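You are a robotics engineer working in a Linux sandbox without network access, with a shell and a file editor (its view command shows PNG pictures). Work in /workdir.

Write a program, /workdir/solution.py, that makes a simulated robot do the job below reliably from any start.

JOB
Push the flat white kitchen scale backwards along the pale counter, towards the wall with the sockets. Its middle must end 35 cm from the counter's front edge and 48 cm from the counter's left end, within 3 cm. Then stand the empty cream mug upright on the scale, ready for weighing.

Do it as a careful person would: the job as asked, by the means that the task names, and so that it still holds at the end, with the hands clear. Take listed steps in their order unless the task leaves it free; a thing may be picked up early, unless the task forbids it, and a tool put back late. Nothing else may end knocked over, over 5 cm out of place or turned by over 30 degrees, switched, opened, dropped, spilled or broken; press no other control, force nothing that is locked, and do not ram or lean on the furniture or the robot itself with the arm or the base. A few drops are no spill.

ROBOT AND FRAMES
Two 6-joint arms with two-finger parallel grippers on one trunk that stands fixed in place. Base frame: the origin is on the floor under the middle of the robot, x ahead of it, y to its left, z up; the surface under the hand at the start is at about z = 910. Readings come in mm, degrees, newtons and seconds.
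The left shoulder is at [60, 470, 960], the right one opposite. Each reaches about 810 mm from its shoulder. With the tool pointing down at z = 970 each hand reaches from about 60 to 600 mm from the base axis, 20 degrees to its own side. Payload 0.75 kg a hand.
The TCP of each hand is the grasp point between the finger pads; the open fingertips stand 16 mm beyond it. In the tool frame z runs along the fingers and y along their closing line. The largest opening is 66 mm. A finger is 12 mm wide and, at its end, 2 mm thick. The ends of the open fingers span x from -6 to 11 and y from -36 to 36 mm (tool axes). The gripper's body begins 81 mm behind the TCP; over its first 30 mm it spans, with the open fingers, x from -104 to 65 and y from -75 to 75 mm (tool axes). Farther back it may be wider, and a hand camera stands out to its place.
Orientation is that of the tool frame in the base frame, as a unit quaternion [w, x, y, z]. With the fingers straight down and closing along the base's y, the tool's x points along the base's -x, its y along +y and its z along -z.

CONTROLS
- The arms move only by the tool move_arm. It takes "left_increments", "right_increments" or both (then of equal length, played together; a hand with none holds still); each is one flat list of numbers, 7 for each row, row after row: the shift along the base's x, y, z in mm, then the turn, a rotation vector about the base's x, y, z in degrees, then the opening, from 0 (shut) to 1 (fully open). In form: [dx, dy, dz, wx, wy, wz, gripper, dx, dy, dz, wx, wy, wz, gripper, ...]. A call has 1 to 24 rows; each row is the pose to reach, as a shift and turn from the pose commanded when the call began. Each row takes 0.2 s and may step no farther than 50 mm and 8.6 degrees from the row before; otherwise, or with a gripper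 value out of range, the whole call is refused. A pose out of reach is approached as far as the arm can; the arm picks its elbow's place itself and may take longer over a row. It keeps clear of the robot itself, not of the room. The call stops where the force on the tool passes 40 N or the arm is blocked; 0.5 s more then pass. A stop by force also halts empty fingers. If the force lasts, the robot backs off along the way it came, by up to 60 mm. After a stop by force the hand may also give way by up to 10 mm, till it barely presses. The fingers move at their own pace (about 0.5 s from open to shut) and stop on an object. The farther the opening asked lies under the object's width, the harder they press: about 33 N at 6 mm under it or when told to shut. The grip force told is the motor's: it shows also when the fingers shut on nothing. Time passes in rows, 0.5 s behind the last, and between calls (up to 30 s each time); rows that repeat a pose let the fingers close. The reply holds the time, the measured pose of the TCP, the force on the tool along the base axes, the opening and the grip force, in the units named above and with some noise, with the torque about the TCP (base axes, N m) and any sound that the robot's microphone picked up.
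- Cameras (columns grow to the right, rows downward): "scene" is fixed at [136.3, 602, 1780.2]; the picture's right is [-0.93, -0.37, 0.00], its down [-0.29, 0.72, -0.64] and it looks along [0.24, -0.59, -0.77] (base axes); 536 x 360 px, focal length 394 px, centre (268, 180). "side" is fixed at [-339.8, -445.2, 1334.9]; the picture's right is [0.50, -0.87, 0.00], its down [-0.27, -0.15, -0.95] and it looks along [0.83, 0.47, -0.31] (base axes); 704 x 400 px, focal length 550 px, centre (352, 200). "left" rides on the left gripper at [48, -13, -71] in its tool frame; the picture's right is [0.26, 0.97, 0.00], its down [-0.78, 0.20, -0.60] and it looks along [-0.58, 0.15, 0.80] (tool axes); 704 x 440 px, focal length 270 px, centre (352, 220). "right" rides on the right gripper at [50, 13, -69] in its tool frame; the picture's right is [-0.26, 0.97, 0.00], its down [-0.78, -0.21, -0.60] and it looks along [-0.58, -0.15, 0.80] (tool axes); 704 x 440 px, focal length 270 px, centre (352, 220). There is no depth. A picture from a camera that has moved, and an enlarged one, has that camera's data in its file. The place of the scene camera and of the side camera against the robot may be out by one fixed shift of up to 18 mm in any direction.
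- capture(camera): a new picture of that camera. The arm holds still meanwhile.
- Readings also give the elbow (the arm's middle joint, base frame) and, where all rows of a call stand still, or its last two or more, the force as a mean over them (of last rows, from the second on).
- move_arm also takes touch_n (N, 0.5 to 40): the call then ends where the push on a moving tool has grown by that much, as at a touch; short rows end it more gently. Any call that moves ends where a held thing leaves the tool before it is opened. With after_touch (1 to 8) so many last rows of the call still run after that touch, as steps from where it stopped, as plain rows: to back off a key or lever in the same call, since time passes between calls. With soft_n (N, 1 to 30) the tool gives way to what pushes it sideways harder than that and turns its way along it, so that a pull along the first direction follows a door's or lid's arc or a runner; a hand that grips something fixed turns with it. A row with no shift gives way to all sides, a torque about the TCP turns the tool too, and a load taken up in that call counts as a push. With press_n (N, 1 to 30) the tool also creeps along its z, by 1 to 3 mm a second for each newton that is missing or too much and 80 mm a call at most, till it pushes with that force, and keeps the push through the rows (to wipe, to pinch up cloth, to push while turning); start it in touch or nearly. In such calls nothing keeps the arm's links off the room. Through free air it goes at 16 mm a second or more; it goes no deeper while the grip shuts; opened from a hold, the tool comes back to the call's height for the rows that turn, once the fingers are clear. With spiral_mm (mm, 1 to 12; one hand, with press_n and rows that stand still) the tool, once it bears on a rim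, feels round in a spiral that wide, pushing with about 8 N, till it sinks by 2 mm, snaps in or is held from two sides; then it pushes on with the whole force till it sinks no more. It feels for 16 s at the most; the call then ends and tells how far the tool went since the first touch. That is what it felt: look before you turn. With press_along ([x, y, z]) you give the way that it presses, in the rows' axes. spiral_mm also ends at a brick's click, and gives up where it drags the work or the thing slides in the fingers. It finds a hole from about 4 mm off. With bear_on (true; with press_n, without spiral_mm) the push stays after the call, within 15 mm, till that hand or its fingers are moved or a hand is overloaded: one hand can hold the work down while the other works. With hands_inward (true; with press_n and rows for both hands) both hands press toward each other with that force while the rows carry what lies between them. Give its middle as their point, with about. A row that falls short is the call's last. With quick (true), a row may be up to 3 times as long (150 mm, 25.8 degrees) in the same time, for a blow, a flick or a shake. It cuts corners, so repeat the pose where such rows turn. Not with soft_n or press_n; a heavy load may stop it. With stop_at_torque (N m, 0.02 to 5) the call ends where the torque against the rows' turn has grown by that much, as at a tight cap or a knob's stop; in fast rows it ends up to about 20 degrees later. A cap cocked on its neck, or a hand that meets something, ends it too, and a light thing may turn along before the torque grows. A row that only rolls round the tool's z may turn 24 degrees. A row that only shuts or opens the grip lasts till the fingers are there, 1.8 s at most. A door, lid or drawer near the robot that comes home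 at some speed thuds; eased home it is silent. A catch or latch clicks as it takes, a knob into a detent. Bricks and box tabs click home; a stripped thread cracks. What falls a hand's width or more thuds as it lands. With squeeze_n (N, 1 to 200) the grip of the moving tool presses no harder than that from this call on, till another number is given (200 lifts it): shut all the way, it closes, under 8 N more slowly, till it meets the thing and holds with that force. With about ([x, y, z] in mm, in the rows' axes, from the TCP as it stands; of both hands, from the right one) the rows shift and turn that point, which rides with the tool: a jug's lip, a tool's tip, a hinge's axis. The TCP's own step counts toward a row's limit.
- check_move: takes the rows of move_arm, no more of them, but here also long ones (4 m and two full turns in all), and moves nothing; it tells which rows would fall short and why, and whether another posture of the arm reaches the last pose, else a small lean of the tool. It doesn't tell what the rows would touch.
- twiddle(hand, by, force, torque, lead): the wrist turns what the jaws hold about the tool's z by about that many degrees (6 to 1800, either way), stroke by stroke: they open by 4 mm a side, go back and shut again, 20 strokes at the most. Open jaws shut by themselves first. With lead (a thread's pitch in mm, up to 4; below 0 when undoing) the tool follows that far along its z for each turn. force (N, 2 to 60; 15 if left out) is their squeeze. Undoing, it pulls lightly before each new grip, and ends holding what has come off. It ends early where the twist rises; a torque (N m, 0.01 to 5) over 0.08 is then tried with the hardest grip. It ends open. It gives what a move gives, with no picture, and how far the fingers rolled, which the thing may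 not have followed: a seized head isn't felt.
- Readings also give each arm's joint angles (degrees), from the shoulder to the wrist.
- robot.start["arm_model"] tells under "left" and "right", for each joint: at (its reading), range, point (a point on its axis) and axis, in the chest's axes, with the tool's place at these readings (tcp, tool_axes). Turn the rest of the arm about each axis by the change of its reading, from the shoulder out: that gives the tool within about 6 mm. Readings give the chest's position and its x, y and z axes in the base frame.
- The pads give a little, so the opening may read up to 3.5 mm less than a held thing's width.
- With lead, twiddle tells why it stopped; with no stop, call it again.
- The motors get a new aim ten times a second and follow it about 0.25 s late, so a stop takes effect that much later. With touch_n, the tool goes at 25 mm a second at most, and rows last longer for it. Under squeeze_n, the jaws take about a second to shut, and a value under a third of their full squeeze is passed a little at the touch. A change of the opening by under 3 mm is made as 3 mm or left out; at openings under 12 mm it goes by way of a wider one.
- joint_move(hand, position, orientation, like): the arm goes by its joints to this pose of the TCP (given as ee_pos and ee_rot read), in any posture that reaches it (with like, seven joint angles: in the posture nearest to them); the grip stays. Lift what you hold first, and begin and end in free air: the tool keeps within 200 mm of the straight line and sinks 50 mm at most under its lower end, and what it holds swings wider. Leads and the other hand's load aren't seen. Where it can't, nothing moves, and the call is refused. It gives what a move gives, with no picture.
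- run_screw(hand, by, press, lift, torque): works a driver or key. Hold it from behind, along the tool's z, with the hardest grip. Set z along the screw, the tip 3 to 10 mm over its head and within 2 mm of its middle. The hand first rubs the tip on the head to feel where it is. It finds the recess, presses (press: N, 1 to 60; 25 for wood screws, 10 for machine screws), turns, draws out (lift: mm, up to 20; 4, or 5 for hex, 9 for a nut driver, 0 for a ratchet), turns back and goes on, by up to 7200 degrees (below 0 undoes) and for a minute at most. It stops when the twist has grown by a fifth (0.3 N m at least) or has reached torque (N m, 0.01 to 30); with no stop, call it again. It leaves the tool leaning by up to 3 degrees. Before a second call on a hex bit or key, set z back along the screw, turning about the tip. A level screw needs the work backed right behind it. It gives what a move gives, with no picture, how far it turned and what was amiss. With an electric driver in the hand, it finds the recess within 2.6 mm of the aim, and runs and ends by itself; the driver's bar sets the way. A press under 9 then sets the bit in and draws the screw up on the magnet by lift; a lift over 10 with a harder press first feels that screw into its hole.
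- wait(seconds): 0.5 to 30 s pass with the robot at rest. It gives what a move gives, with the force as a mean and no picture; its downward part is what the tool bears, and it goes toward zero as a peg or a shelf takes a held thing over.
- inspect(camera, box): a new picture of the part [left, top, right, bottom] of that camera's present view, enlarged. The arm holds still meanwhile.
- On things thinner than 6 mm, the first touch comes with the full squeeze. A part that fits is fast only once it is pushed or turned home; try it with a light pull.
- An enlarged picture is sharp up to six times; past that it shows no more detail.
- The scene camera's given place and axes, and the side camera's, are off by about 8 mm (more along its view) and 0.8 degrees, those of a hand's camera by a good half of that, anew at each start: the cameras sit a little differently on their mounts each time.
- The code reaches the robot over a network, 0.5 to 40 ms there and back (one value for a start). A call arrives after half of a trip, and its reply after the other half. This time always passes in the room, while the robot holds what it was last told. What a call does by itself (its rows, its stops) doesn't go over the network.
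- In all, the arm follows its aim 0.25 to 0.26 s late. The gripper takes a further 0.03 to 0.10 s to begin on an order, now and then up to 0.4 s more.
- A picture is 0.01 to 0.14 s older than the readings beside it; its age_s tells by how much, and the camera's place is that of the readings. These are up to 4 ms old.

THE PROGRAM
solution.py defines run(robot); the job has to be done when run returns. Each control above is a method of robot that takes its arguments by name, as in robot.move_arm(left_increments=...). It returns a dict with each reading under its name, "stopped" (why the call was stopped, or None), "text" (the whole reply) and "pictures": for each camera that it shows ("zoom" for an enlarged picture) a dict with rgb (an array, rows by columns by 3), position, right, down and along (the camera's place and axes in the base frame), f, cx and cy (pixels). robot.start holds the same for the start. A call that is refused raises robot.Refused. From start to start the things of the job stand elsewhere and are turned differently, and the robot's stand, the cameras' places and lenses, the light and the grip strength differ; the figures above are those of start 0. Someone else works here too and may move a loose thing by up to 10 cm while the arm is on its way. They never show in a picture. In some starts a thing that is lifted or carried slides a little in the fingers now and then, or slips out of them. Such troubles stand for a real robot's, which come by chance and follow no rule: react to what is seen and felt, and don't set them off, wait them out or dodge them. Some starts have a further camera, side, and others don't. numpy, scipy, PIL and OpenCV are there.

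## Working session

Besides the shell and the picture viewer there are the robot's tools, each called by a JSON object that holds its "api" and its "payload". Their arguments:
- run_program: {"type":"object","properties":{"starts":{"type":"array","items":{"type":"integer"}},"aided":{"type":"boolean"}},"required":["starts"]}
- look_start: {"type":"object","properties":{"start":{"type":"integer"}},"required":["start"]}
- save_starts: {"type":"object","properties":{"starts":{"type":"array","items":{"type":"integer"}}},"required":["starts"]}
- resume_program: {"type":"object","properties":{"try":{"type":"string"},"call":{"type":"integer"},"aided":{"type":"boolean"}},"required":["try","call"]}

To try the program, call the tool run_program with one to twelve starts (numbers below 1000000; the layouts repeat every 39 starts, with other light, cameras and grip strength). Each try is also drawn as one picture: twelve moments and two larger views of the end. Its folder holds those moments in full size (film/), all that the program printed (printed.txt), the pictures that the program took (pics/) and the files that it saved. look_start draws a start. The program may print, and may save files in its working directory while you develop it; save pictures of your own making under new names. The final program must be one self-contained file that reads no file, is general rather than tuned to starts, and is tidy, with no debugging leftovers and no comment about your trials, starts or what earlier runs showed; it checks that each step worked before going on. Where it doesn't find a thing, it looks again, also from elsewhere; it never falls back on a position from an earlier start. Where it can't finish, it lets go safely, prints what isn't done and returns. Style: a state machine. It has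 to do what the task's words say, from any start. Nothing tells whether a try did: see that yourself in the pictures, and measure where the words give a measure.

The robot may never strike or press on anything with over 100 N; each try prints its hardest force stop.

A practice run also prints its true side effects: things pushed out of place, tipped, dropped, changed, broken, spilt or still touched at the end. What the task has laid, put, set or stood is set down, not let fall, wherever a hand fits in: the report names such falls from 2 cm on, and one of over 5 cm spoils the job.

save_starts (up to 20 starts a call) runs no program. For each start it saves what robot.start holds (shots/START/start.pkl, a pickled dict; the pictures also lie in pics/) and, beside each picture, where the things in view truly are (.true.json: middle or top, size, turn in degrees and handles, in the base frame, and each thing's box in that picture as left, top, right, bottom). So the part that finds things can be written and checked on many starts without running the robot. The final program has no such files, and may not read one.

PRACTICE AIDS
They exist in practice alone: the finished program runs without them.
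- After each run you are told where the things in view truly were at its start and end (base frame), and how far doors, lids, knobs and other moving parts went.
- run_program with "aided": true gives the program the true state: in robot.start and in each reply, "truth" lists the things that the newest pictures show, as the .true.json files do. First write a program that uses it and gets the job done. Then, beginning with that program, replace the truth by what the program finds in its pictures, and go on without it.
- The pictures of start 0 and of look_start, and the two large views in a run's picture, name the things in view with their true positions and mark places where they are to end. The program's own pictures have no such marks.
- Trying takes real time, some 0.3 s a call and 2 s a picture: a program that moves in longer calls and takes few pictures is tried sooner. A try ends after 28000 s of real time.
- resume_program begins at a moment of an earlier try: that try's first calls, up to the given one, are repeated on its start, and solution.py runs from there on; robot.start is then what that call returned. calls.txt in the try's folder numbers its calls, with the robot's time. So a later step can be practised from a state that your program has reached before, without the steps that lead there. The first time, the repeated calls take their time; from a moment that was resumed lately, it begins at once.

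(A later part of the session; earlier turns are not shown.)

{"api": "run_program", "payload": {"starts": [22,40,46,52,80,85,86,90,92,95,108,139], "aided": true}}

```text
start 22: the program ran to its end; ended at 163 s after 114 calls; force stops 0; side effects: none; picture: runs/022_start22/film.png
truly, at the start (base frame, mm): kitchen scale middle [422.0, 79.0, 919.0], turned -90.0 degrees; tea counter worktop top [629.0, -50.0, 910.0], turned -90.0 degrees; mug middle [529.0, 386.0, 957.0], turned -5.0 degrees; mug middle [480.0, 529.0, 957.0], turned 90.0 degrees; dial middle [430.0, -270.0, 958.0], turned to 0.0 degrees (shut 0.0, open 355.0); induction plate heat dial middle [479.0, -610.0, 947.0], turned to 210.0 degrees (shut 210.0, open 0.0); kitchen timer middle [430.0, -270.0, 927.0], turned -90.0 degrees; kitchen scale tare button middle [336.0, 24.0, 929.0], slid to -0.0 (shut 0.0, open 2.0); kettle switch middle [623.0, 483.0, 948.0], turned to 0.0 degrees (shut 0.0, open 14.0); top tea counter drawer middle [566.0, 388.0, 787.0], slid to 0.0 (shut 0.0, open 475.0); induction plate middle [655.0, -530.0, 942.0], turned -90.0 degrees
truly, at the end (base frame, mm): kitchen scale middle [674.0, 223.0, 919.0], turned -93.0 degrees; tea counter worktop top [629.0, -50.0, 910.0], turned -90.0 degrees; mug middle [687.0, 215.0, 975.0], turned 8.0 degrees; mug middle [480.0, 529.0, 957.0], turned 90.0 degrees; dial middle [430.0, -270.0, 958.0], turned to 0.0 degrees (shut 0.0, open 355.0); induction plate heat dial middle [479.0, -610.0, 947.0], turned to 210.0 degrees (shut 210.0, open 0.0); kitchen timer middle [430.0, -270.0, 927.0], turned -90.0 degrees; kettle switch middle [623.0, 483.0, 948.0], turned to 0.0 degrees (shut 0.0, open 14.0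); induction plate middle [655.0, -530.0, 942.0], turned -90.0 degrees
truly, parts that move: dial turns from 0 (shut) to 355 (open) degrees: 0 at the start, 0 to 0 on the way, 0 at the end; induction plate heat dial turns from 210 (shut) to 0 (open) degrees: 210 at the start, 210 to 210 on the way, 210 at the end; kitchen scale tare button slides from 0 (shut) to 2 (open) mm: -0 at the start, -0 to -0 on the way, -0 at the end; kettle switch turns from 0 (shut) to 14 (open) degrees: 0 at the start, 0 to 0 on the way, 0 at the end; top tea counter drawer slides from 0 (shut) to 475 (open) mm: 0 at the start, 0 to 0 on the way, 0 at the end; kettle lid turns from 0 (shut) to 82 (open) degrees: -0 at the start, -0 to -0 on the way, -0 at the end; electric cooking pot heat dial turns from 210 (shut) to 0 (open) degrees: 210 at the start, 210 to 210 on the way, 210 at the end; left tea counter cupboard door turns from 0 (shut) to 94 (open) degrees: 0 at the start, 0 to 0 on the way, 0 at the end
Done.

start 40: the program ran to its end; ended at 446 s after 254 calls; force stops 0; side effects: none; picture: runs/022_start40/film.png
truly, at the start (base frame, mm): kitchen scale middle [443.0, -26.0, 919.0], turned -90.0 degrees; tea counter worktop top [579.0, -400.0, 910.0], turned -90.0 degrees; mug middle [397.0, 129.0, 957.0], turned -165.0 degrees; kitchen scale tare button middle [357.0, -81.0, 929.0], slid to -0.0 (shut 0.0, open 2.0); mug middle [500.0, 268.0, 957.0], turned 90.0 degrees; teaspoon middle [370.0, -450.0, 917.0], turned 90.0 degrees; kettle switch middle [573.0, 133.0, 948.0], turned to 0.0 degrees (shut 0.0, open 14.0); electric cooking pot heat dial middle [553.0, -460.0, 962.0], turned to 210.0 degrees (shut 210.0, open 0.0); top tea counter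 drawer middle [516.0, 38.0, 787.0], slid to 0.0 (shut 0.0, open 475.0); kettle lid middle [670.0, 185.0, 1125.0], turned to -0.0 degrees (shut 0.0, open 82.0); kettle middle [670.0, 157.0, 1024.0], turned -90.0 degrees
truly, at the end (base frame, mm): kitchen scale middle [626.0, -120.0, 919.0], turned -90.0 degrees; tea counter worktop top [579.0, -400.0, 910.0], turned -90.0 degrees; mug middle [622.0, -114.0, 975.0], turned -142.0 degrees; dial middle [380.0, -620.0, 958.0], turned to 0.0 degrees (shut 0.0, open 355.0); teaspoon middle [370.0, -450.0, 917.0], turned 90.0 degrees; kitchen timer middle [380.0, -620.0, 927.0], turned -90.0 degrees; electric cooking pot heat dial middle [553.0, -460.0, 962.0], turned to 210.0 degrees (shut 210.0, open 0.0); mug middle [500.0, 268.0, 957.0], turned 90.0 degrees; electric cooking pot lid middle [683.0, -460.0, 1125.0], turned -90.0 degrees
truly, parts that move: kitchen scale tare button slides from 0 (shut) to 2 (open) mm: -0 at the start, -0 to -0 on the way, -0 at the end; kettle switch turns from 0 (shut) to 14 (open) degrees: 0 at the start, 0 to 0 on the way, 0 at the end; electric cooking pot heat dial turns from 210 (shut) to 0 (open) degrees: 210 at the start, 210 to 210 on the way, 210 at the end; top tea counter drawer slides from 0 (shut) to 475 (open) mm: 0 at the start, 0 to 0 on the way, 0 at the end; kettle lid turns from 0 (shut) to 82 (open) degrees: -0 at the start, -0 to -0 on the way, -0 at the end; dial turns from 0 (shut) to 355 (open) degrees: 0 at the start, 0 to 0 on the way, 0 at the end; second tea counter drawer slides from 0 (shut) to 475 (open) mm: 0 at the start, 0 to 0 on the way, 0 at the end
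pick_up: the fingers missed the mug's wall
carry: the mug slipped out
carry: the mug slipped out
pick_up: the mug doesn't show from close by
Done.

start 46: the program ran to its end; ended at 208 s after 143 calls; force stops 0; side effects: none; picture: runs/022_start46/film.png
truly, at the start (base frame, mm): kitchen scale middle [425.0, -230.0, 919.0], turned -90.0 degrees; tea counter worktop top [579.0, -400.0, 910.0], turned -90.0 degrees; mug middle [337.0, 61.0, 957.0], turned -69.0 degrees; kitchen scale tare button middle [339.0, -285.0, 929.0], slid to -0.0 (shut 0.0, open 2.0); teaspoon middle [370.0, -450.0, 917.0], turned 90.0 degrees; electric cooking pot heat dial middle [553.0, -460.0, 962.0], turned to 210.0 degrees (shut 210.0, open 0.0); mug middle [356.0, 268.0, 957.0], turned 90.0 degrees; dial middle [380.0, -620.0, 958.0], turned to 0.0 degrees (shut 0.0, open 355.0); kitchen timer middle [380.0, -620.0, 927.0], turned -90.0 degrees; electric cooking pot lid middle [683.0, -460.0, 1125.0], turned -90.0 degrees; kettle switch middle [573.0, 133.0, 948.0], turned to 0.0 degrees (shut 0.0, open 14.0); electric cooking pot middle [683.0, -460.0, 1005.0], turned -90.0 degrees; top tea counter drawer middle [516.0, 38.0, 787.0], slid to 0.0 (shut 0.0, open 475.0); kettle lid middle [671.0, 185.0, 1125.0], turned to -0.0 degrees (shut 0.0, open 82.0); kettle middle [670.0, 157.0, 1024.0], turned -90.0 degrees
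truly, at the end (base frame, mm): kitchen scale middle [628.0, -139.0, 919.0], turned -92.0 degrees; tea counter worktop top [579.0, -400.0, 910.0], turned -90.0 degrees; mug middle [638.0, -162.0, 975.0], turned -59.0 degrees; dial middle [380.0, -620.0, 958.0], turned to 0.0 degrees (shut 0.0, open 355.0); teaspoon middle [370.0, -450.0, 917.0], turned 90.0 degrees; kitchen timer middle [380.0, -620.0, 927.0], turned -90.0 degrees; mug middle [356.0, 268.0, 957.0], turned 90.0 degrees; electric cooking pot heat dial middle [553.0, -460.0, 962.0], turned to 210.0 degrees (shut 210.0, open 0.0); electric cooking pot lid middle [683.0, -460.0, 1125.0], turned -90.0 degrees; electric cooking pot middle [683.0, -460.0, 1005.0], turned -90.0 degrees
truly, parts that move: kitchen scale tare button slides from 0 (shut) to 2 (open) mm: -0 at the start, -0 to -0 on the way, -0 at the end; electric cooking pot heat dial turns from 210 (shut) to 0 (open) degrees: 210 at the start, 210 to 210 on the way, 210 at the end; dial turns from 0 (shut) to 355 (open) degrees: 0 at the start, 0 to 0 on the way, 0 at the end; kettle switch turns from 0 (shut) to 14 (open) degrees: 0 at the start, 0 to 0 on the way, 0 at the end; top tea counter drawer slides from 0 (shut) to 475 (open) mm: 0 at the start, 0 to 0 on the way, 0 at the end; kettle lid turns from 0 (shut) to 82 (open) degrees: -0 at the start, -0 to -0 on the way, -0 at the end; second tea counter drawer slides from 0 (shut) to 475 (open) mm: 0 at the start, 0 to 0 on the way, 0 at the end; left tea counter cupboard door turns from 0 (shut) to 94 (open) degrees: 0 at the start, 0 to 0 on the way, 0 at the end
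Done.

start 52: the program ran to its end; ended at 266 s after 170 calls; force stops 0; side effects: none; picture: runs/022_start52/film.png
truly, at the start (base frame, mm): kitchen scale middle [439.0, -67.0, 919.0], turned -90.0 degrees; tea counter worktop top [579.0, -400.0, 910.0], turned -90.0 degrees; mug middle [438.0, 90.0, 957.0], turned -165.0 degrees; kitchen scale tare button middle [353.0, -122.0, 929.0], slid to -0.0 (shut 0.0, open 2.0); mug middle [521.0, 268.0, 957.0], turned 90.0 degrees; kettle switch middle [573.0, 133.0, 948.0], turned to 0.0 degrees (shut 0.0, open 14.0); teaspoon middle [370.0, -450.0, 917.0], turned 90.0 degrees; top tea counter drawer middle [516.0, 38.0, 787.0], slid to 0.0 (shut 0.0, open 475.0); kettle lid middle [671.0, 185.0, 1125.0], turned to -0.0 degrees (shut 0.0, open 82.0); kettle middle [670.0, 157.0, 1024.0], turned -90.0 degrees; kettle base middle [670.0, 188.0, 921.0], turned -90.0 degrees
truly, at the end (base frame, mm): kitchen scale middle [630.0, -114.0, 919.0], turned -90.0 degrees; tea counter worktop top [579.0, -400.0, 910.0], turned -90.0 degrees; mug middle [618.0, -122.0, 975.0], turned -140.0 degrees; teaspoon middle [370.0, -450.0, 917.0], turned 90.0 degrees; dial middle [380.0, -620.0, 958.0], turned to 0.0 degrees (shut 0.0, open 355.0); kitchen timer middle [380.0, -620.0, 927.0], turned -90.0 degrees; electric cooking pot heat dial middle [553.0, -460.0, 962.0], turned to 210.0 degrees (shut 210.0, open 0.0); mug middle [521.0, 268.0, 957.0], turned 90.0 degrees; electric cooking pot lid middle [683.0, -460.0, 1125.0], turned -90.0 degrees; electric cooking pot middle [683.0, -460.0, 1005.0], turned -90.0 degrees
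truly, parts that move: kitchen scale tare button slides from 0 (shut) to 2 (open) mm: -0 at the start, -0 to -0 on the way, -0 at the end; kettle switch turns from 0 (shut) to 14 (open) degrees: 0 at the start, 0 to 0 on the way, 0 at the end; top tea counter drawer slides from 0 (shut) to 475 (open) mm: 0 at the start, 0 to 0 on the way, 0 at the end; kettle lid turns from 0 (shut) to 82 (open) degrees: -0 at the start, -0 to -0 on the way, -0 at the end; dial turns from 0 (shut) to 355 (open) degrees: 0 at the start, 0 to 0 on the way, 0 at the end; electric cooking pot heat dial turns from 210 (shut) to 0 (open) degrees: 210 at the start, 210 to 210 on the way, 210 at the end; second tea counter drawer slides from 0 (shut) to 475 (open) mm: 0 at the start, 0 to 0 on the way, 0 at the end
Done.

start 80: the program ran to its end; ended at 199 s after 136 calls; force stops 0; side effects: none; picture: runs/022_start80/film.png
truly, at the start (base frame, mm): kitchen scale middle [416.0, -60.0, 919.0], turned -90.0 degrees; tea counter worktop top [579.0, -400.0, 910.0], turned -90.0 degrees; mug middle [431.0, 131.0, 957.0], turned -21.0 degrees; kitchen scale tare button middle [330.0, -115.0, 929.0], slid to -0.0 (shut 0.0, open 2.0); mug middle [481.0, 268.0, 957.0], turned 90.0 degrees; teaspoon middle [370.0, -450.0, 917.0], turned 90.0 degrees; kettle switch middle [573.0, 133.0, 948.0], turned to 0.0 degrees (shut 0.0, open 14.0); top tea counter drawer middle [516.0, 38.0, 787.0], slid to 0.0 (shut 0.0, open 475.0); kettle lid middle [671.0, 185.0, 1125.0], turned to -0.0 degrees (shut 0.0, open 82.0); electric cooking pot heat dial middle [553.0, -460.0, 962.0], turned to 210.0 degrees (shut 210.0, open 0.0); kettle middle [670.0, 157.0, 1024.0],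 turned -90.0 degrees; kettle base middle [670.0, 188.0, 921.0], turned -90.0 degrees
truly, at the end (base frame, mm): kitchen scale middle [627.0, -124.0, 919.0], turned -88.0 degrees; tea counter worktop top [579.0, -400.0, 910.0], turned -90.0 degrees; mug middle [636.0, -140.0, 975.0], turned -16.0 degrees; teaspoon middle [370.0, -450.0, 917.0], turned 90.0 degrees; dial middle [380.0, -620.0, 958.0], turned to 0.0 degrees (shut 0.0, open 355.0); kitchen timer middle [380.0, -620.0, 927.0], turned -90.0 degrees; electric cooking pot heat dial middle [553.0, -460.0, 962.0], turned to 210.0 degrees (shut 210.0, open 0.0); mug middle [481.0, 268.0, 957.0], turned 90.0 degrees; electric cooking pot lid middle [683.0, -460.0, 1125.0], turned -90.0 degrees; electric cooking pot middle [683.0, -460.0, 1005.0], turned -90.0 degrees
truly, parts that move: kitchen scale tare button slides from 0 (shut) to 2 (open) mm: -0 at the start, -0 to -0 on the way, -0 at the end; kettle switch turns from 0 (shut) to 14 (open) degrees: 0 at the start, 0 to 0 on the way, 0 at the end; top tea counter drawer slides from 0 (shut) to 475 (open) mm: 0 at the start, 0 to 0 on the way, 0 at the end; kettle lid turns from 0 (shut) to 82 (open) degrees: -0 at the start, -0 to -0 on the way, -0 at the end; electric cooking pot heat dial turns from 210 (shut) to 0 (open) degrees: 210 at the start, 210 to 210 on the way, 210 at the end; dial turns from 0 (shut) to 355 (open) degrees: 0 at the start, 0 to 0 on the way, 0 at the end; second tea counter drawer slides from 0 (shut) to 475 (open) mm: 0 at the start, 0 to 0 on the way, 0 at the end
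Done.

start 85: the program ran to its end; ended at 240 s after 163 calls; force stops 0; side effects: none; picture: runs/022_start85/film.png
truly, at the start (base frame, mm): kitchen scale middle [425.0, -230.0, 919.0], turned -90.0 degrees; tea counter worktop top [579.0, -400.0, 910.0], turned -90.0 degrees; mug middle [337.0, 61.0, 957.0], turned -69.0 degrees; kitchen scale tare button middle [339.0, -285.0, 929.0], slid to -0.0 (shut 0.0, open 2.0); teaspoon middle [370.0, -450.0, 917.0], turned 90.0 degrees; mug middle [356.0, 268.0, 957.0], turned 90.0 degrees; electric cooking pot heat dial middle [553.0, -460.0, 962.0], turned to 210.0 degrees (shut 210.0, open 0.0); dial middle [380.0, -620.0, 958.0], turned to 0.0 degrees (shut 0.0, open 355.0); kettle switch middle [573.0, 133.0, 948.0], turned to 0.0 degrees (shut 0.0, open 14.0); kitchen timer middle [380.0, -620.0, 927.0], turned -90.0 degrees; electric cooking pot lid middle [683.0, -460.0, 1125.0], turned -90.0 degrees; electric cooking pot middle [683.0, -460.0, 1005.0], turned -90.0 degrees; top tea counter drawer middle [516.0, 38.0, 787.0], slid to 0.0 (shut 0.0, open 475.0); kettle lid middle [671.0, 185.0, 1125.0], turned to -0.0 degrees (shut 0.0, open 82.0); kettle middle [670.0, 157.0, 1024.0], turned -90.0 degrees
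truly, at the end (base frame, mm): kitchen scale middle [623.0, -122.0, 919.0], turned -88.0 degrees; tea counter worktop top [579.0, -400.0, 910.0], turned -90.0 degrees; mug middle [634.0, -137.0, 975.0], turned -45.0 degrees; dial middle [380.0, -620.0, 958.0], turned to 0.0 degrees (shut 0.0, open 355.0); teaspoon middle [370.0, -450.0, 917.0], turned 90.0 degrees; kitchen timer middle [380.0, -620.0, 927.0], turned -90.0 degrees; mug middle [356.0, 268.0, 957.0], turned 90.0 degrees; electric cooking pot heat dial middle [553.0, -460.0, 962.0], turned to 210.0 degrees (shut 210.0, open 0.0); electric cooking pot lid middle [683.0, -460.0, 1125.0], turned -90.0 degrees; electric cooking pot middle [683.0, -460.0, 1005.0], turned -90.0 degrees
truly, parts that move: kitchen scale tare button slides from 0 (shut) to 2 (open) mm: -0 at the start, -0 to -0 on the way, -0 at the end; electric cooking pot heat dial turns from 210 (shut) to 0 (open) degrees: 210 at the start, 210 to 210 on the way, 210 at the end; dial turns from 0 (shut) to 355 (open) degrees: 0 at the start, 0 to 0 on the way, 0 at the end; kettle switch turns from 0 (shut) to 14 (open) degrees: 0 at the start, 0 to 0 on the way, 0 at the end; top tea counter drawer slides from 0 (shut) to 475 (open) mm: 0 at the start, 0 to 0 on the way, 0 at the end; kettle lid turns from 0 (shut) to 82 (open) degrees: -0 at the start, -0 to -0 on the way, -0 at the end; second tea counter drawer slides from 0 (shut) to 475 (open) mm: 0 at the start, 0 to 0 on the way, 0 at the end
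pick_up: the fingers missed the mug's wall
Done.

start 86: the program ran to its end; ended at 243 s after 155 calls; force stops 0; side effects: none; picture: runs/022_start86/film.png
truly, at the start (base frame, mm): kitchen scale middle [370.0, -79.0, 919.0], turned -90.0 degrees; tea counter worktop top [579.0, -400.0, 910.0], turned -90.0 degrees; mug middle [474.0, 132.0, 957.0], turned 148.0 degrees; kitchen scale tare button middle [284.0, -134.0, 929.0], slid to -0.0 (shut 0.0, open 2.0); mug middle [430.0, 296.0, 957.0], turned 90.0 degrees; kettle switch middle [573.0, 133.0, 948.0], turned to 0.0 degrees (shut 0.0, open 14.0); teaspoon middle [370.0, -450.0, 917.0], turned 90.0 degrees; top tea counter drawer middle [516.0, 38.0, 787.0], slid to 0.0 (shut 0.0, open 475.0); kettle lid middle [670.0, 185.0, 1125.0], turned to -0.0 degrees (shut 0.0, open 82.0); kettle middle [670.0, 157.0, 1024.0], turned -90.0 degrees; kettle base middle [670.0, 188.0, 921.0], turned -90.0 degrees
truly, at the end (base frame, mm): kitchen scale middle [625.0, -134.0, 919.0], turned -91.0 degrees; tea counter worktop top [579.0, -400.0, 910.0], turned -90.0 degrees; mug middle [630.0, -126.0, 975.0], turned 94.0 degrees; dial middle [380.0, -620.0, 958.0], turned to 0.0 degrees (shut 0.0, open 355.0); teaspoon middle [370.0, -450.0, 917.0], turned 90.0 degrees; kitchen timer middle [380.0, -620.0, 927.0], turned -90.0 degrees; mug middle [430.0, 296.0, 957.0], turned 90.0 degrees; electric cooking pot heat dial middle [553.0, -460.0, 962.0], turned to 210.0 degrees (shut 210.0, open 0.0); electric cooking pot lid middle [683.0, -460.0, 1125.0], turned -90.0 degrees; electric cooking pot middle [683.0, -460.0, 1005.0], turned -90.0 degrees
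truly, parts that move: kitchen scale tare button slides from 0 (shut) to 2 (open) mm: -0 at the start, -0 to -0 on the way, -0 at the end; kettle switch turns from 0 (shut) to 14 (open) degrees: 0 at the start, 0 to 0 on the way, 0 at the end; top tea counter drawer slides from 0 (shut) to 475 (open) mm: 0 at the start, 0 to 0 on the way, 0 at the end; kettle lid turns from 0 (shut) to 82 (open) degrees: -0 at the start, -0 to -0 on the way, -0 at the end; dial turns from 0 (shut) to 355 (open) degrees: 0 at the start, 0 to 0 on the way, 0 at the end; electric cooking pot heat dial turns from 210 (shut) to 0 (open) degrees: 210 at the start, 210 to 210 on the way, 210 at the end; second tea counter drawer slides from 0 (shut) to 475 (open) mm: 0 at the start, 0 to 0 on the way, 0 at the end
push: the scale isn't before the fingers
Done.

start 90: the program ran to its end; ended at 179 s after 123 calls; force stops 1, the hardest at 40 N; side effects: none; picture: runs/022_start90/film.png
truly, at the start (base frame, mm): kitchen scale middle [363.0, -270.0, 919.0], turned -90.0 degrees; tea counter worktop top [579.0, -450.0, 910.0], turned -90.0 degrees; mug middle [336.0, -46.0, 957.0], turned -163.0 degrees; teaspoon middle [370.0, -500.0, 917.0], turned 90.0 degrees; kitchen scale tare button middle [277.0, -325.0, 929.0], slid to -0.0 (shut 0.0, open 2.0); electric cooking pot heat dial middle [553.0, -510.0, 962.0], turned to 210.0 degrees (shut 210.0, open 0.0); dial middle [380.0, -670.0, 958.0], turned to 0.0 degrees (shut 0.0, open 355.0); mug middle [382.0, 218.0, 957.0], turned 90.0 degrees; kitchen timer middle [380.0, -670.0, 927.0], turned -90.0 degrees; electric cooking pot lid middle [683.0, -510.0, 1125.0], turned -90.0 degrees; electric cooking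 pot middle [683.0, -510.0, 1005.0], turned -90.0 degrees; kettle lid middle [671.0, 135.0, 1125.0], turned to -0.0 degrees (shut 0.0, open 82.0)
truly, at the end (base frame, mm): kitchen scale middle [625.0, -188.0, 919.0], turned -99.0 degrees; tea counter worktop top [579.0, -450.0, 910.0], turned -90.0 degrees; mug middle [616.0, -185.0, 975.0], turned -174.0 degrees; teaspoon middle [370.0, -500.0, 917.0], turned 90.0 degrees; dial middle [380.0, -670.0, 958.0], turned to 0.0 degrees (shut 0.0, open 355.0); kitchen timer middle [380.0, -670.0, 927.0], turned -90.0 degrees; electric cooking pot heat dial middle [553.0, -510.0, 962.0], turned to 210.0 degrees (shut 210.0, open 0.0); mug middle [382.0, 218.0, 957.0], turned 90.0 degrees; electric cooking pot lid middle [683.0, -510.0, 1125.0], turned -90.0 degrees; kitchen scale tare button middle [531.0, -228.0, 929.0], slid to -0.0 (shut 0.0, open 2.0)
truly, parts that move: kitchen scale tare button slides from 0 (shut) to 2 (open) mm: -0 at the start, -0 to -0 on the way, -0 at the end; electric cooking pot heat dial turns from 210 (shut) to 0 (open) degrees: 210 at the start, 210 to 210 on the way, 210 at the end; dial turns from 0 (shut) to 355 (open) degrees: 0 at the start, 0 to 0 on the way, 0 at the end; kettle lid turns from 0 (shut) to 82 (open) degrees: -0 at the start, -0 to -0 on the way, -0 at the end; kettle switch turns from 0 (shut) to 14 (open) degrees: 0 at the start, 0 to 0 on the way, 0 at the end; top tea counter drawer slides from 0 (shut) to 475 (open) mm: 0 at the start, 0 to 0 on the way, 0 at the end; second tea counter drawer slides from 0 (shut) to 475 (open) mm: 0 at the start, 0 to 0 on the way, 0 at the end
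Done.

start 92: the program ran to its end; ended at 173 s after 116 calls; force stops 0; side effects: none; picture: runs/022_start92/film.png
truly, at the start (base frame, mm): kitchen scale middle [366.0, 29.0, 919.0], turned -90.0 degrees; tea counter worktop top [579.0, -200.0, 910.0], turned -90.0 degrees; mug middle [343.0, 203.0, 957.0], turned -180.0 degrees; kitchen scale tare button middle [280.0, -26.0, 929.0], slid to -0.0 (shut 0.0, open 2.0); mug middle [430.0, 370.0, 957.0], turned 90.0 degrees; teaspoon middle [370.0, -250.0, 917.0], turned 90.0 degrees; kettle switch middle [573.0, 333.0, 948.0], turned to 0.0 degrees (shut 0.0, open 14.0); electric cooking pot heat dial middle [553.0, -260.0, 962.0], turned to 210.0 degrees (shut 210.0, open 0.0); top tea counter drawer middle [516.0, 238.0, 787.0], slid to 0.0 (shut 0.0, open 475.0); dial middle [380.0, -420.0, 958.0], turned to 0.0 degrees (shut 0.0, open 355.0); kitchen timer middle [380.0, -420.0, 927.0], turned -90.0 degrees; kettle lid middle [670.0, 385.0, 1125.0], turned to -0.0 degrees (shut 0.0, open 82.0); kettle middle [670.0, 357.0, 1024.0], turned -90.0 degrees; electric cooking pot lid middle [683.0, -260.0, 1125.0], turned -90.0 degrees
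truly, at the end (base frame, mm): kitchen scale middle [626.0, 68.0, 919.0], turned -91.0 degrees; tea counter worktop top [579.0, -200.0, 910.0], turned -90.0 degrees; mug middle [628.0, 48.0, 975.0], turned -94.0 degrees; dial middle [380.0, -420.0, 958.0], turned to 0.0 degrees (shut 0.0, open 355.0); kitchen timer middle [380.0, -420.0, 927.0], turned -90.0 degrees; mug middle [430.0, 370.0, 957.0], turned 90.0 degrees; teaspoon middle [370.0, -250.0, 917.0], turned 90.0 degrees; induction plate heat dial middle [429.0, -760.0, 947.0], turned to 210.0 degrees (shut 210.0, open 0.0); kettle switch middle [573.0, 333.0, 948.0], turned to 0.0 degrees (shut 0.0, open 14.0); electric cooking pot heat dial middle [553.0, -260.0, 962.0], turned to 210.0 degrees (shut 210.0, open 0.0); kettle lid middle [670.0, 385.0, 1125.0], turned to -0.0 degrees (shut 0.0, open 82.0); induction plate middle [605.0, -680.0, 942.0], turned -90.0 degrees; kettle middle [670.0, 357.0, 1024.0], turned -90.0 degrees
truly, parts that move: kitchen scale tare button slides from 0 (shut) to 2 (open) mm: -0 at the start, -0 to -0 on the way, -0 at the end; kettle switch turns from 0 (shut) to 14 (open) degrees: 0 at the start, 0 to 0 on the way, 0 at the end; electric cooking pot heat dial turns from 210 (shut) to 0 (open) degrees: 210 at the start, 210 to 210 on the way, 210 at the end; top tea counter drawer slides from 0 (shut) to 475 (open) mm: 0 at the start, 0 to 0 on the way, 0 at the end; dial turns from 0 (shut) to 355 (open) degrees: 0 at the start, 0 to 0 on the way, 0 at the end; kettle lid turns from 0 (shut) to 82 (open) degrees: -0 at the start, -0 to -0 on the way, -0 at the end; induction plate heat dial turns from 210 (shut) to 0 (open) degrees: 210 at the start, 210 to 210 on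 the way, 210 at the end; second tea counter drawer slides from 0 (shut) to 475 (open) mm: 0 at the start, 0 to 0 on the way, 0 at the end
Done.

start 95: the program ran to its end; ended at 113 s after 59 calls; force stops 0; side effects: none; picture: runs/022_start95/film.png
truly, at the start (base frame, mm): kitchen scale middle [559.0, 47.0, 919.0], turned -90.0 degrees; tea counter worktop top [579.0, -200.0, 910.0], turned -90.0 degrees; mug middle [318.0, 221.0, 957.0], turned -30.0 degrees; teaspoon middle [370.0, -250.0, 917.0], turned 90.0 degrees; kitchen scale tare button middle [473.0, -8.0, 929.0], slid to -0.0 (shut 0.0, open 2.0); mug middle [478.0, 468.0, 957.0], turned 90.0 degrees; kettle switch middle [573.0, 333.0, 948.0], turned to 0.0 degrees (shut 0.0, open 14.0); electric cooking pot heat dial middle [553.0, -260.0, 962.0], turned to 210.0 degrees (shut 210.0, open 0.0); kettle lid middle [671.0, 385.0, 1125.0], turned to -0.0 degrees (shut 0.0, open 82.0); top tea counter drawer middle [516.0, 238.0, 787.0], slid to 0.0 (shut 0.0, open 475.0); kettle middle [670.0, 357.0, 1024.0], turned -90.0 degrees; dial middle [380.0, -420.0, 958.0], turned to 0.0 degrees (shut 0.0, open 355.0); kitchen timer middle [380.0, -420.0, 927.0], turned -90.0 degrees; kettle base middle [670.0, 388.0, 921.0], turned -90.0 degrees; electric cooking pot lid middle [683.0, -260.0, 1125.0], turned -90.0 degrees
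truly, at the end (base frame, mm): kitchen scale middle [647.0, 25.0, 919.0], turned -92.0 degrees; tea counter worktop top [579.0, -200.0, 910.0], turned -90.0 degrees; mug middle [642.0, 32.0, 975.0], turned -73.0 degrees; dial middle [380.0, -420.0, 958.0], turned to 0.0 degrees (shut 0.0, open 355.0); kitchen timer middle [380.0, -420.0, 927.0], turned -90.0 degrees; mug middle [478.0, 468.0, 957.0], turned 90.0 degrees; teaspoon middle [370.0, -250.0, 917.0], turned 90.0 degrees; induction plate heat dial middle [429.0, -760.0, 947.0], turned to 210.0 degrees (shut 210.0, open 0.0); kettle switch middle [573.0, 333.0, 948.0], turned to 0.0 degrees (shut 0.0, open 14.0); electric cooking pot heat dial middle [553.0, -260.0, 962.0], turned to 210.0 degrees (shut 210.0, open 0.0); kettle lid middle [671.0, 385.0, 1125.0], turned to -0.0 degrees (shut 0.0, open 82.0); induction plate middle [605.0, -680.0, 942.0], turned -90.0 degrees; kettle middle [670.0, 357.0, 1024.0], turned -90.0 degrees
truly, parts that move: kitchen scale tare button slides from 0 (shut) to 2 (open) mm: -0 at the start, -0 to -0 on the way, -0 at the end; kettle switch turns from 0 (shut) to 14 (open) degrees: 0 at the start, 0 to 0 on the way, 0 at the end; electric cooking pot heat dial turns from 210 (shut) to 0 (open) degrees: 210 at the start, 210 to 210 on the way, 210 at the end; kettle lid turns from 0 (shut) to 82 (open) degrees: -0 at the start, -0 to -0 on the way, -0 at the end; top tea counter drawer slides from 0 (shut) to 475 (open) mm: 0 at the start, 0 to 0 on the way, 0 at the end; dial turns from 0 (shut) to 355 (open) degrees: 0 at the start, 0 to 0 on the way, 0 at the end; induction plate heat dial turns from 210 (shut) to 0 (open) degrees: 210 at the start, 210 to 210 on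 the way, 210 at the end; second tea counter drawer slides from 0 (shut) to 475 (open) mm: 0 at the start, 0 to 0 on the way, 0 at the end
push: the scale isn't before the fingers
Not done: the scale is 55 mm from its place

start 108: the program ran to its end; ended at 133 s after 80 calls; force stops 6, the hardest at 40 N; side effects: none; picture: runs/022_start108/film.png
truly, at the start (base frame, mm): kitchen scale middle [597.0, -127.0, 919.0], turned -90.0 degrees; tea counter worktop top [629.0, -400.0, 910.0], turned -90.0 degrees; mug middle [490.0, 71.0, 957.0], turned 145.0 degrees; dial middle [430.0, -620.0, 958.0], turned to 0.0 degrees (shut 0.0, open 355.0); kitchen timer middle [430.0, -620.0, 927.0], turned -90.0 degrees; mug middle [550.0, 268.0, 957.0], turned 90.0 degrees; teaspoon middle [420.0, -450.0, 917.0], turned 90.0 degrees; kettle switch middle [623.0, 133.0, 948.0], turned to 0.0 degrees (shut 0.0, open 14.0); kitchen scale tare button middle [511.0, -182.0, 929.0], slid to -0.0 (shut 0.0, open 2.0); induction plate heat dial middle [479.0, -960.0, 947.0], turned to 210.0 degrees (shut 210.0, open 0.0); top tea counter drawer middle [566.0, 38.0, 787.0], slid to 0.0 (shut 0.0, open 475.0); kettle lid middle [720.0, 185.0, 1125.0], turned to -0.0 degrees (shut 0.0, open 82.0)
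truly, at the end (base frame, mm): kitchen scale middle [677.0, -122.0, 919.0], turned -90.0 degrees; tea counter worktop top [629.0, -400.0, 910.0], turned -90.0 degrees; mug middle [671.0, -124.0, 975.0], turned 107.0 degrees; teaspoon middle [420.0, -450.0, 917.0], turned 90.0 degrees; dial middle [430.0, -620.0, 958.0], turned to 0.0 degrees (shut 0.0, open 355.0); kitchen timer middle [430.0, -620.0, 927.0], turned -90.0 degrees; electric cooking pot heat dial middle [603.0, -460.0, 962.0], turned to 210.0 degrees (shut 210.0, open 0.0); mug middle [550.0, 268.0, 957.0], turned 90.0 degrees
truly, parts that move: dial turns from 0 (shut) to 355 (open) degrees: 0 at the start, 0 to 0 on the way, 0 at the end; kettle switch turns from 0 (shut) to 14 (open) degrees: 0 at the start, 0 to 0 on the way, 0 at the end; kitchen scale tare button slides from 0 (shut) to 2 (open) mm: -0 at the start, -0 to -0 on the way, -0 at the end; induction plate heat dial turns from 210 (shut) to 0 (open) degrees: 210 at the start, 210 to 210 on the way, 210 at the end; top tea counter drawer slides from 0 (shut) to 475 (open) mm: 0 at the start, 0 to 0 on the way, 0 at the end; kettle lid turns from 0 (shut) to 82 (open) degrees: -0 at the start, -0 to -0 on the way, -0 at the end; electric cooking pot heat dial turns from 210 (shut) to 0 (open) degrees: 210 at the start, 210 to 210 on the way, 210 at the end; second tea counter drawer slides from 0 (shut) to 475 (open) mm: 0 at the start, 0 to 0 on the way, 0 at the end
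Done.

start 139: the program ran to its end; ended at 171 s after 117 calls; force stops 0; side effects: none; picture: runs/022_start139/film.png
truly, at the start (base frame, mm): kitchen scale middle [422.0, 79.0, 919.0], turned -90.0 degrees; tea counter worktop top [629.0, -50.0, 910.0], turned -90.0 degrees; mug middle [529.0, 386.0, 957.0], turned -5.0 degrees; mug middle [480.0, 529.0, 957.0], turned 90.0 degrees; dial middle [430.0, -270.0, 958.0], turned to 0.0 degrees (shut 0.0, open 355.0); induction plate heat dial middle [479.0, -610.0, 947.0], turned to 210.0 degrees (shut 210.0, open 0.0); kitchen timer middle [430.0, -270.0, 927.0], turned -90.0 degrees; kettle switch middle [623.0, 483.0, 948.0], turned to 0.0 degrees (shut 0.0, open 14.0); kitchen scale tare button middle [336.0, 24.0, 929.0], slid to -0.0 (shut 0.0, open 2.0); top tea counter drawer middle [566.0, 388.0, 787.0], slid to 0.0 (shut 0.0, open 475.0); induction plate middle [655.0, -530.0, 942.0], turned -90.0 degrees; kettle lid middle [721.0, 535.0, 1125.0], turned to -0.0 degrees (shut 0.0, open 82.0); kettle middle [720.0, 507.0, 1024.0], turned -90.0 degrees
truly, at the end (base frame, mm): kitchen scale middle [674.0, 229.0, 919.0], turned -88.0 degrees; tea counter worktop top [629.0, -50.0, 910.0], turned -90.0 degrees; mug middle [684.0, 227.0, 975.0], turned 14.0 degrees; mug middle [480.0, 529.0, 957.0], turned 90.0 degrees; dial middle [430.0, -270.0, 958.0], turned to 0.0 degrees (shut 0.0, open 355.0); induction plate heat dial middle [479.0, -610.0, 947.0], turned to 210.0 degrees (shut 210.0, open 0.0); kitchen timer middle [430.0, -270.0, 927.0], turned -90.0 degrees; kettle switch middle [623.0, 483.0, 948.0], turned to 0.0 degrees (shut 0.0, open 14.0); induction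 plate middle [655.0, -530.0, 942.0], turned -90.0 degrees
truly, parts that move: dial turns from 0 (shut) to 355 (open) degrees: 0 at the start, 0 to 0 on the way, 0 at the end; induction plate heat dial turns from 210 (shut) to 0 (open) degrees: 210 at the start, 210 to 210 on the way, 210 at the end; kettle switch turns from 0 (shut) to 14 (open) degrees: 0 at the start, 0 to 0 on the way, 0 at the end; kitchen scale tare button slides from 0 (shut) to 2 (open) mm: -0 at the start, -0 to -0 on the way, -0 at the end; top tea counter drawer slides from 0 (shut) to 475 (open) mm: 0 at the start, 0 to 0 on the way, 0 at the end; kettle lid turns from 0 (shut) to 82 (open) degrees: -0 at the start, -0 to -0 on the way, -0 at the end; electric cooking pot heat dial turns from 210 (shut) to 0 (open) degrees: 210 at the start, 210 to 210 on the way, 210 at the end; left tea counter cupboard door turns from 0 (shut) to 94 (open) degrees: 0 at the start, 0 to 0 on the way, 0 at the end
Done.
```

```bash
cd /workdir && ls dev runs | head -150 && wc -l dev/p*.py && cat dev/build.sh
```

```text
dev:
bak013
bak016
bak018
bak020
base.py
build.sh
data.py
ed.py
exp1.py
exp2.py
exp3.py
exp4.py
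hack_drop.py
harness.py
jump.py
lag.py
m1.py
m2.py
m3.py
p1_head.py
p2_view.py
p3_scale.py
p4_corner.py
p5_mug.py
p6_arm.py
p7_plan.py
p8_job.py
show.py
sum.sh
t1.py
t10.py
t11.py
t12.py
t13.py
t14.py
t15.py
t16.py
t17.py
t18.py
t19.py
t2.py
t20.py
t21.py
t22.py
t23.py
t24.py
t25.py
t26.py
t27.py
t28.py
t29.py
t3.py
t30.py
t31.py
t32.py
t33.py
t34.py
t35.py
t36.py
t37.py
t38.py
t39.py
t4.py
t40.py
t41.py
t42.py
t43.py
t44.py
t45.py
t46.py
t47.py
t48.py
t49.py
t5.py
t50.py
t51.py
t52.py
t53.py
t54.py
t55.py
t56.py
t57.py
t58.py
t59.py
t6.py
t60.py
t61.py
t62.py
t63.py
t64.py
t65.py
t7.py
t8.py
t9.py
tile.py
tr.py
trace.py

runs:
002_start0
003_start0
004_start1
005_start1
005_start14
005_start6
006_start0
006_start14
007_start0
008_start12
008_start15
008_start17
008_start19
008_start2
008_start4
008_start7
008_start8
009_start0
009_start2
009_start3
010_start13
010_start14
010_start19
010_start2
010_start3
010_start7
011_start1
011_start11
011_start14
011_start17
011_start3
011_start7
012_start10
012_start12
012_start13
012_start15
012_start19
012_start2
012_start4
012_start5
012_start6
012_start7
012_start8
012_start9
013_start39
013_start40
013_start42
013_start43
013_start45
013_start46
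  139 dev/p1_head.py
  139 dev/p2_view.py
  161 dev/p3_scale.py
   93 dev/p4_corner.py
  148 dev/p5_mug.py
  238 dev/p6_arm.py
  419 dev/p7_plan.py
  458 dev/p8_job.py
 1795 total
#!/bin/bash
cd /workdir
if [ "$1" = final ]; then cat dev/p[1-8]_*.py > solution.py; else cat dev/p[1-8]_*.py dev/harness.py dev/trace.py > solution.py; fi
python3 -c "import solution" && python3 -m pyflakes solution.py 2>/dev/null | head
```

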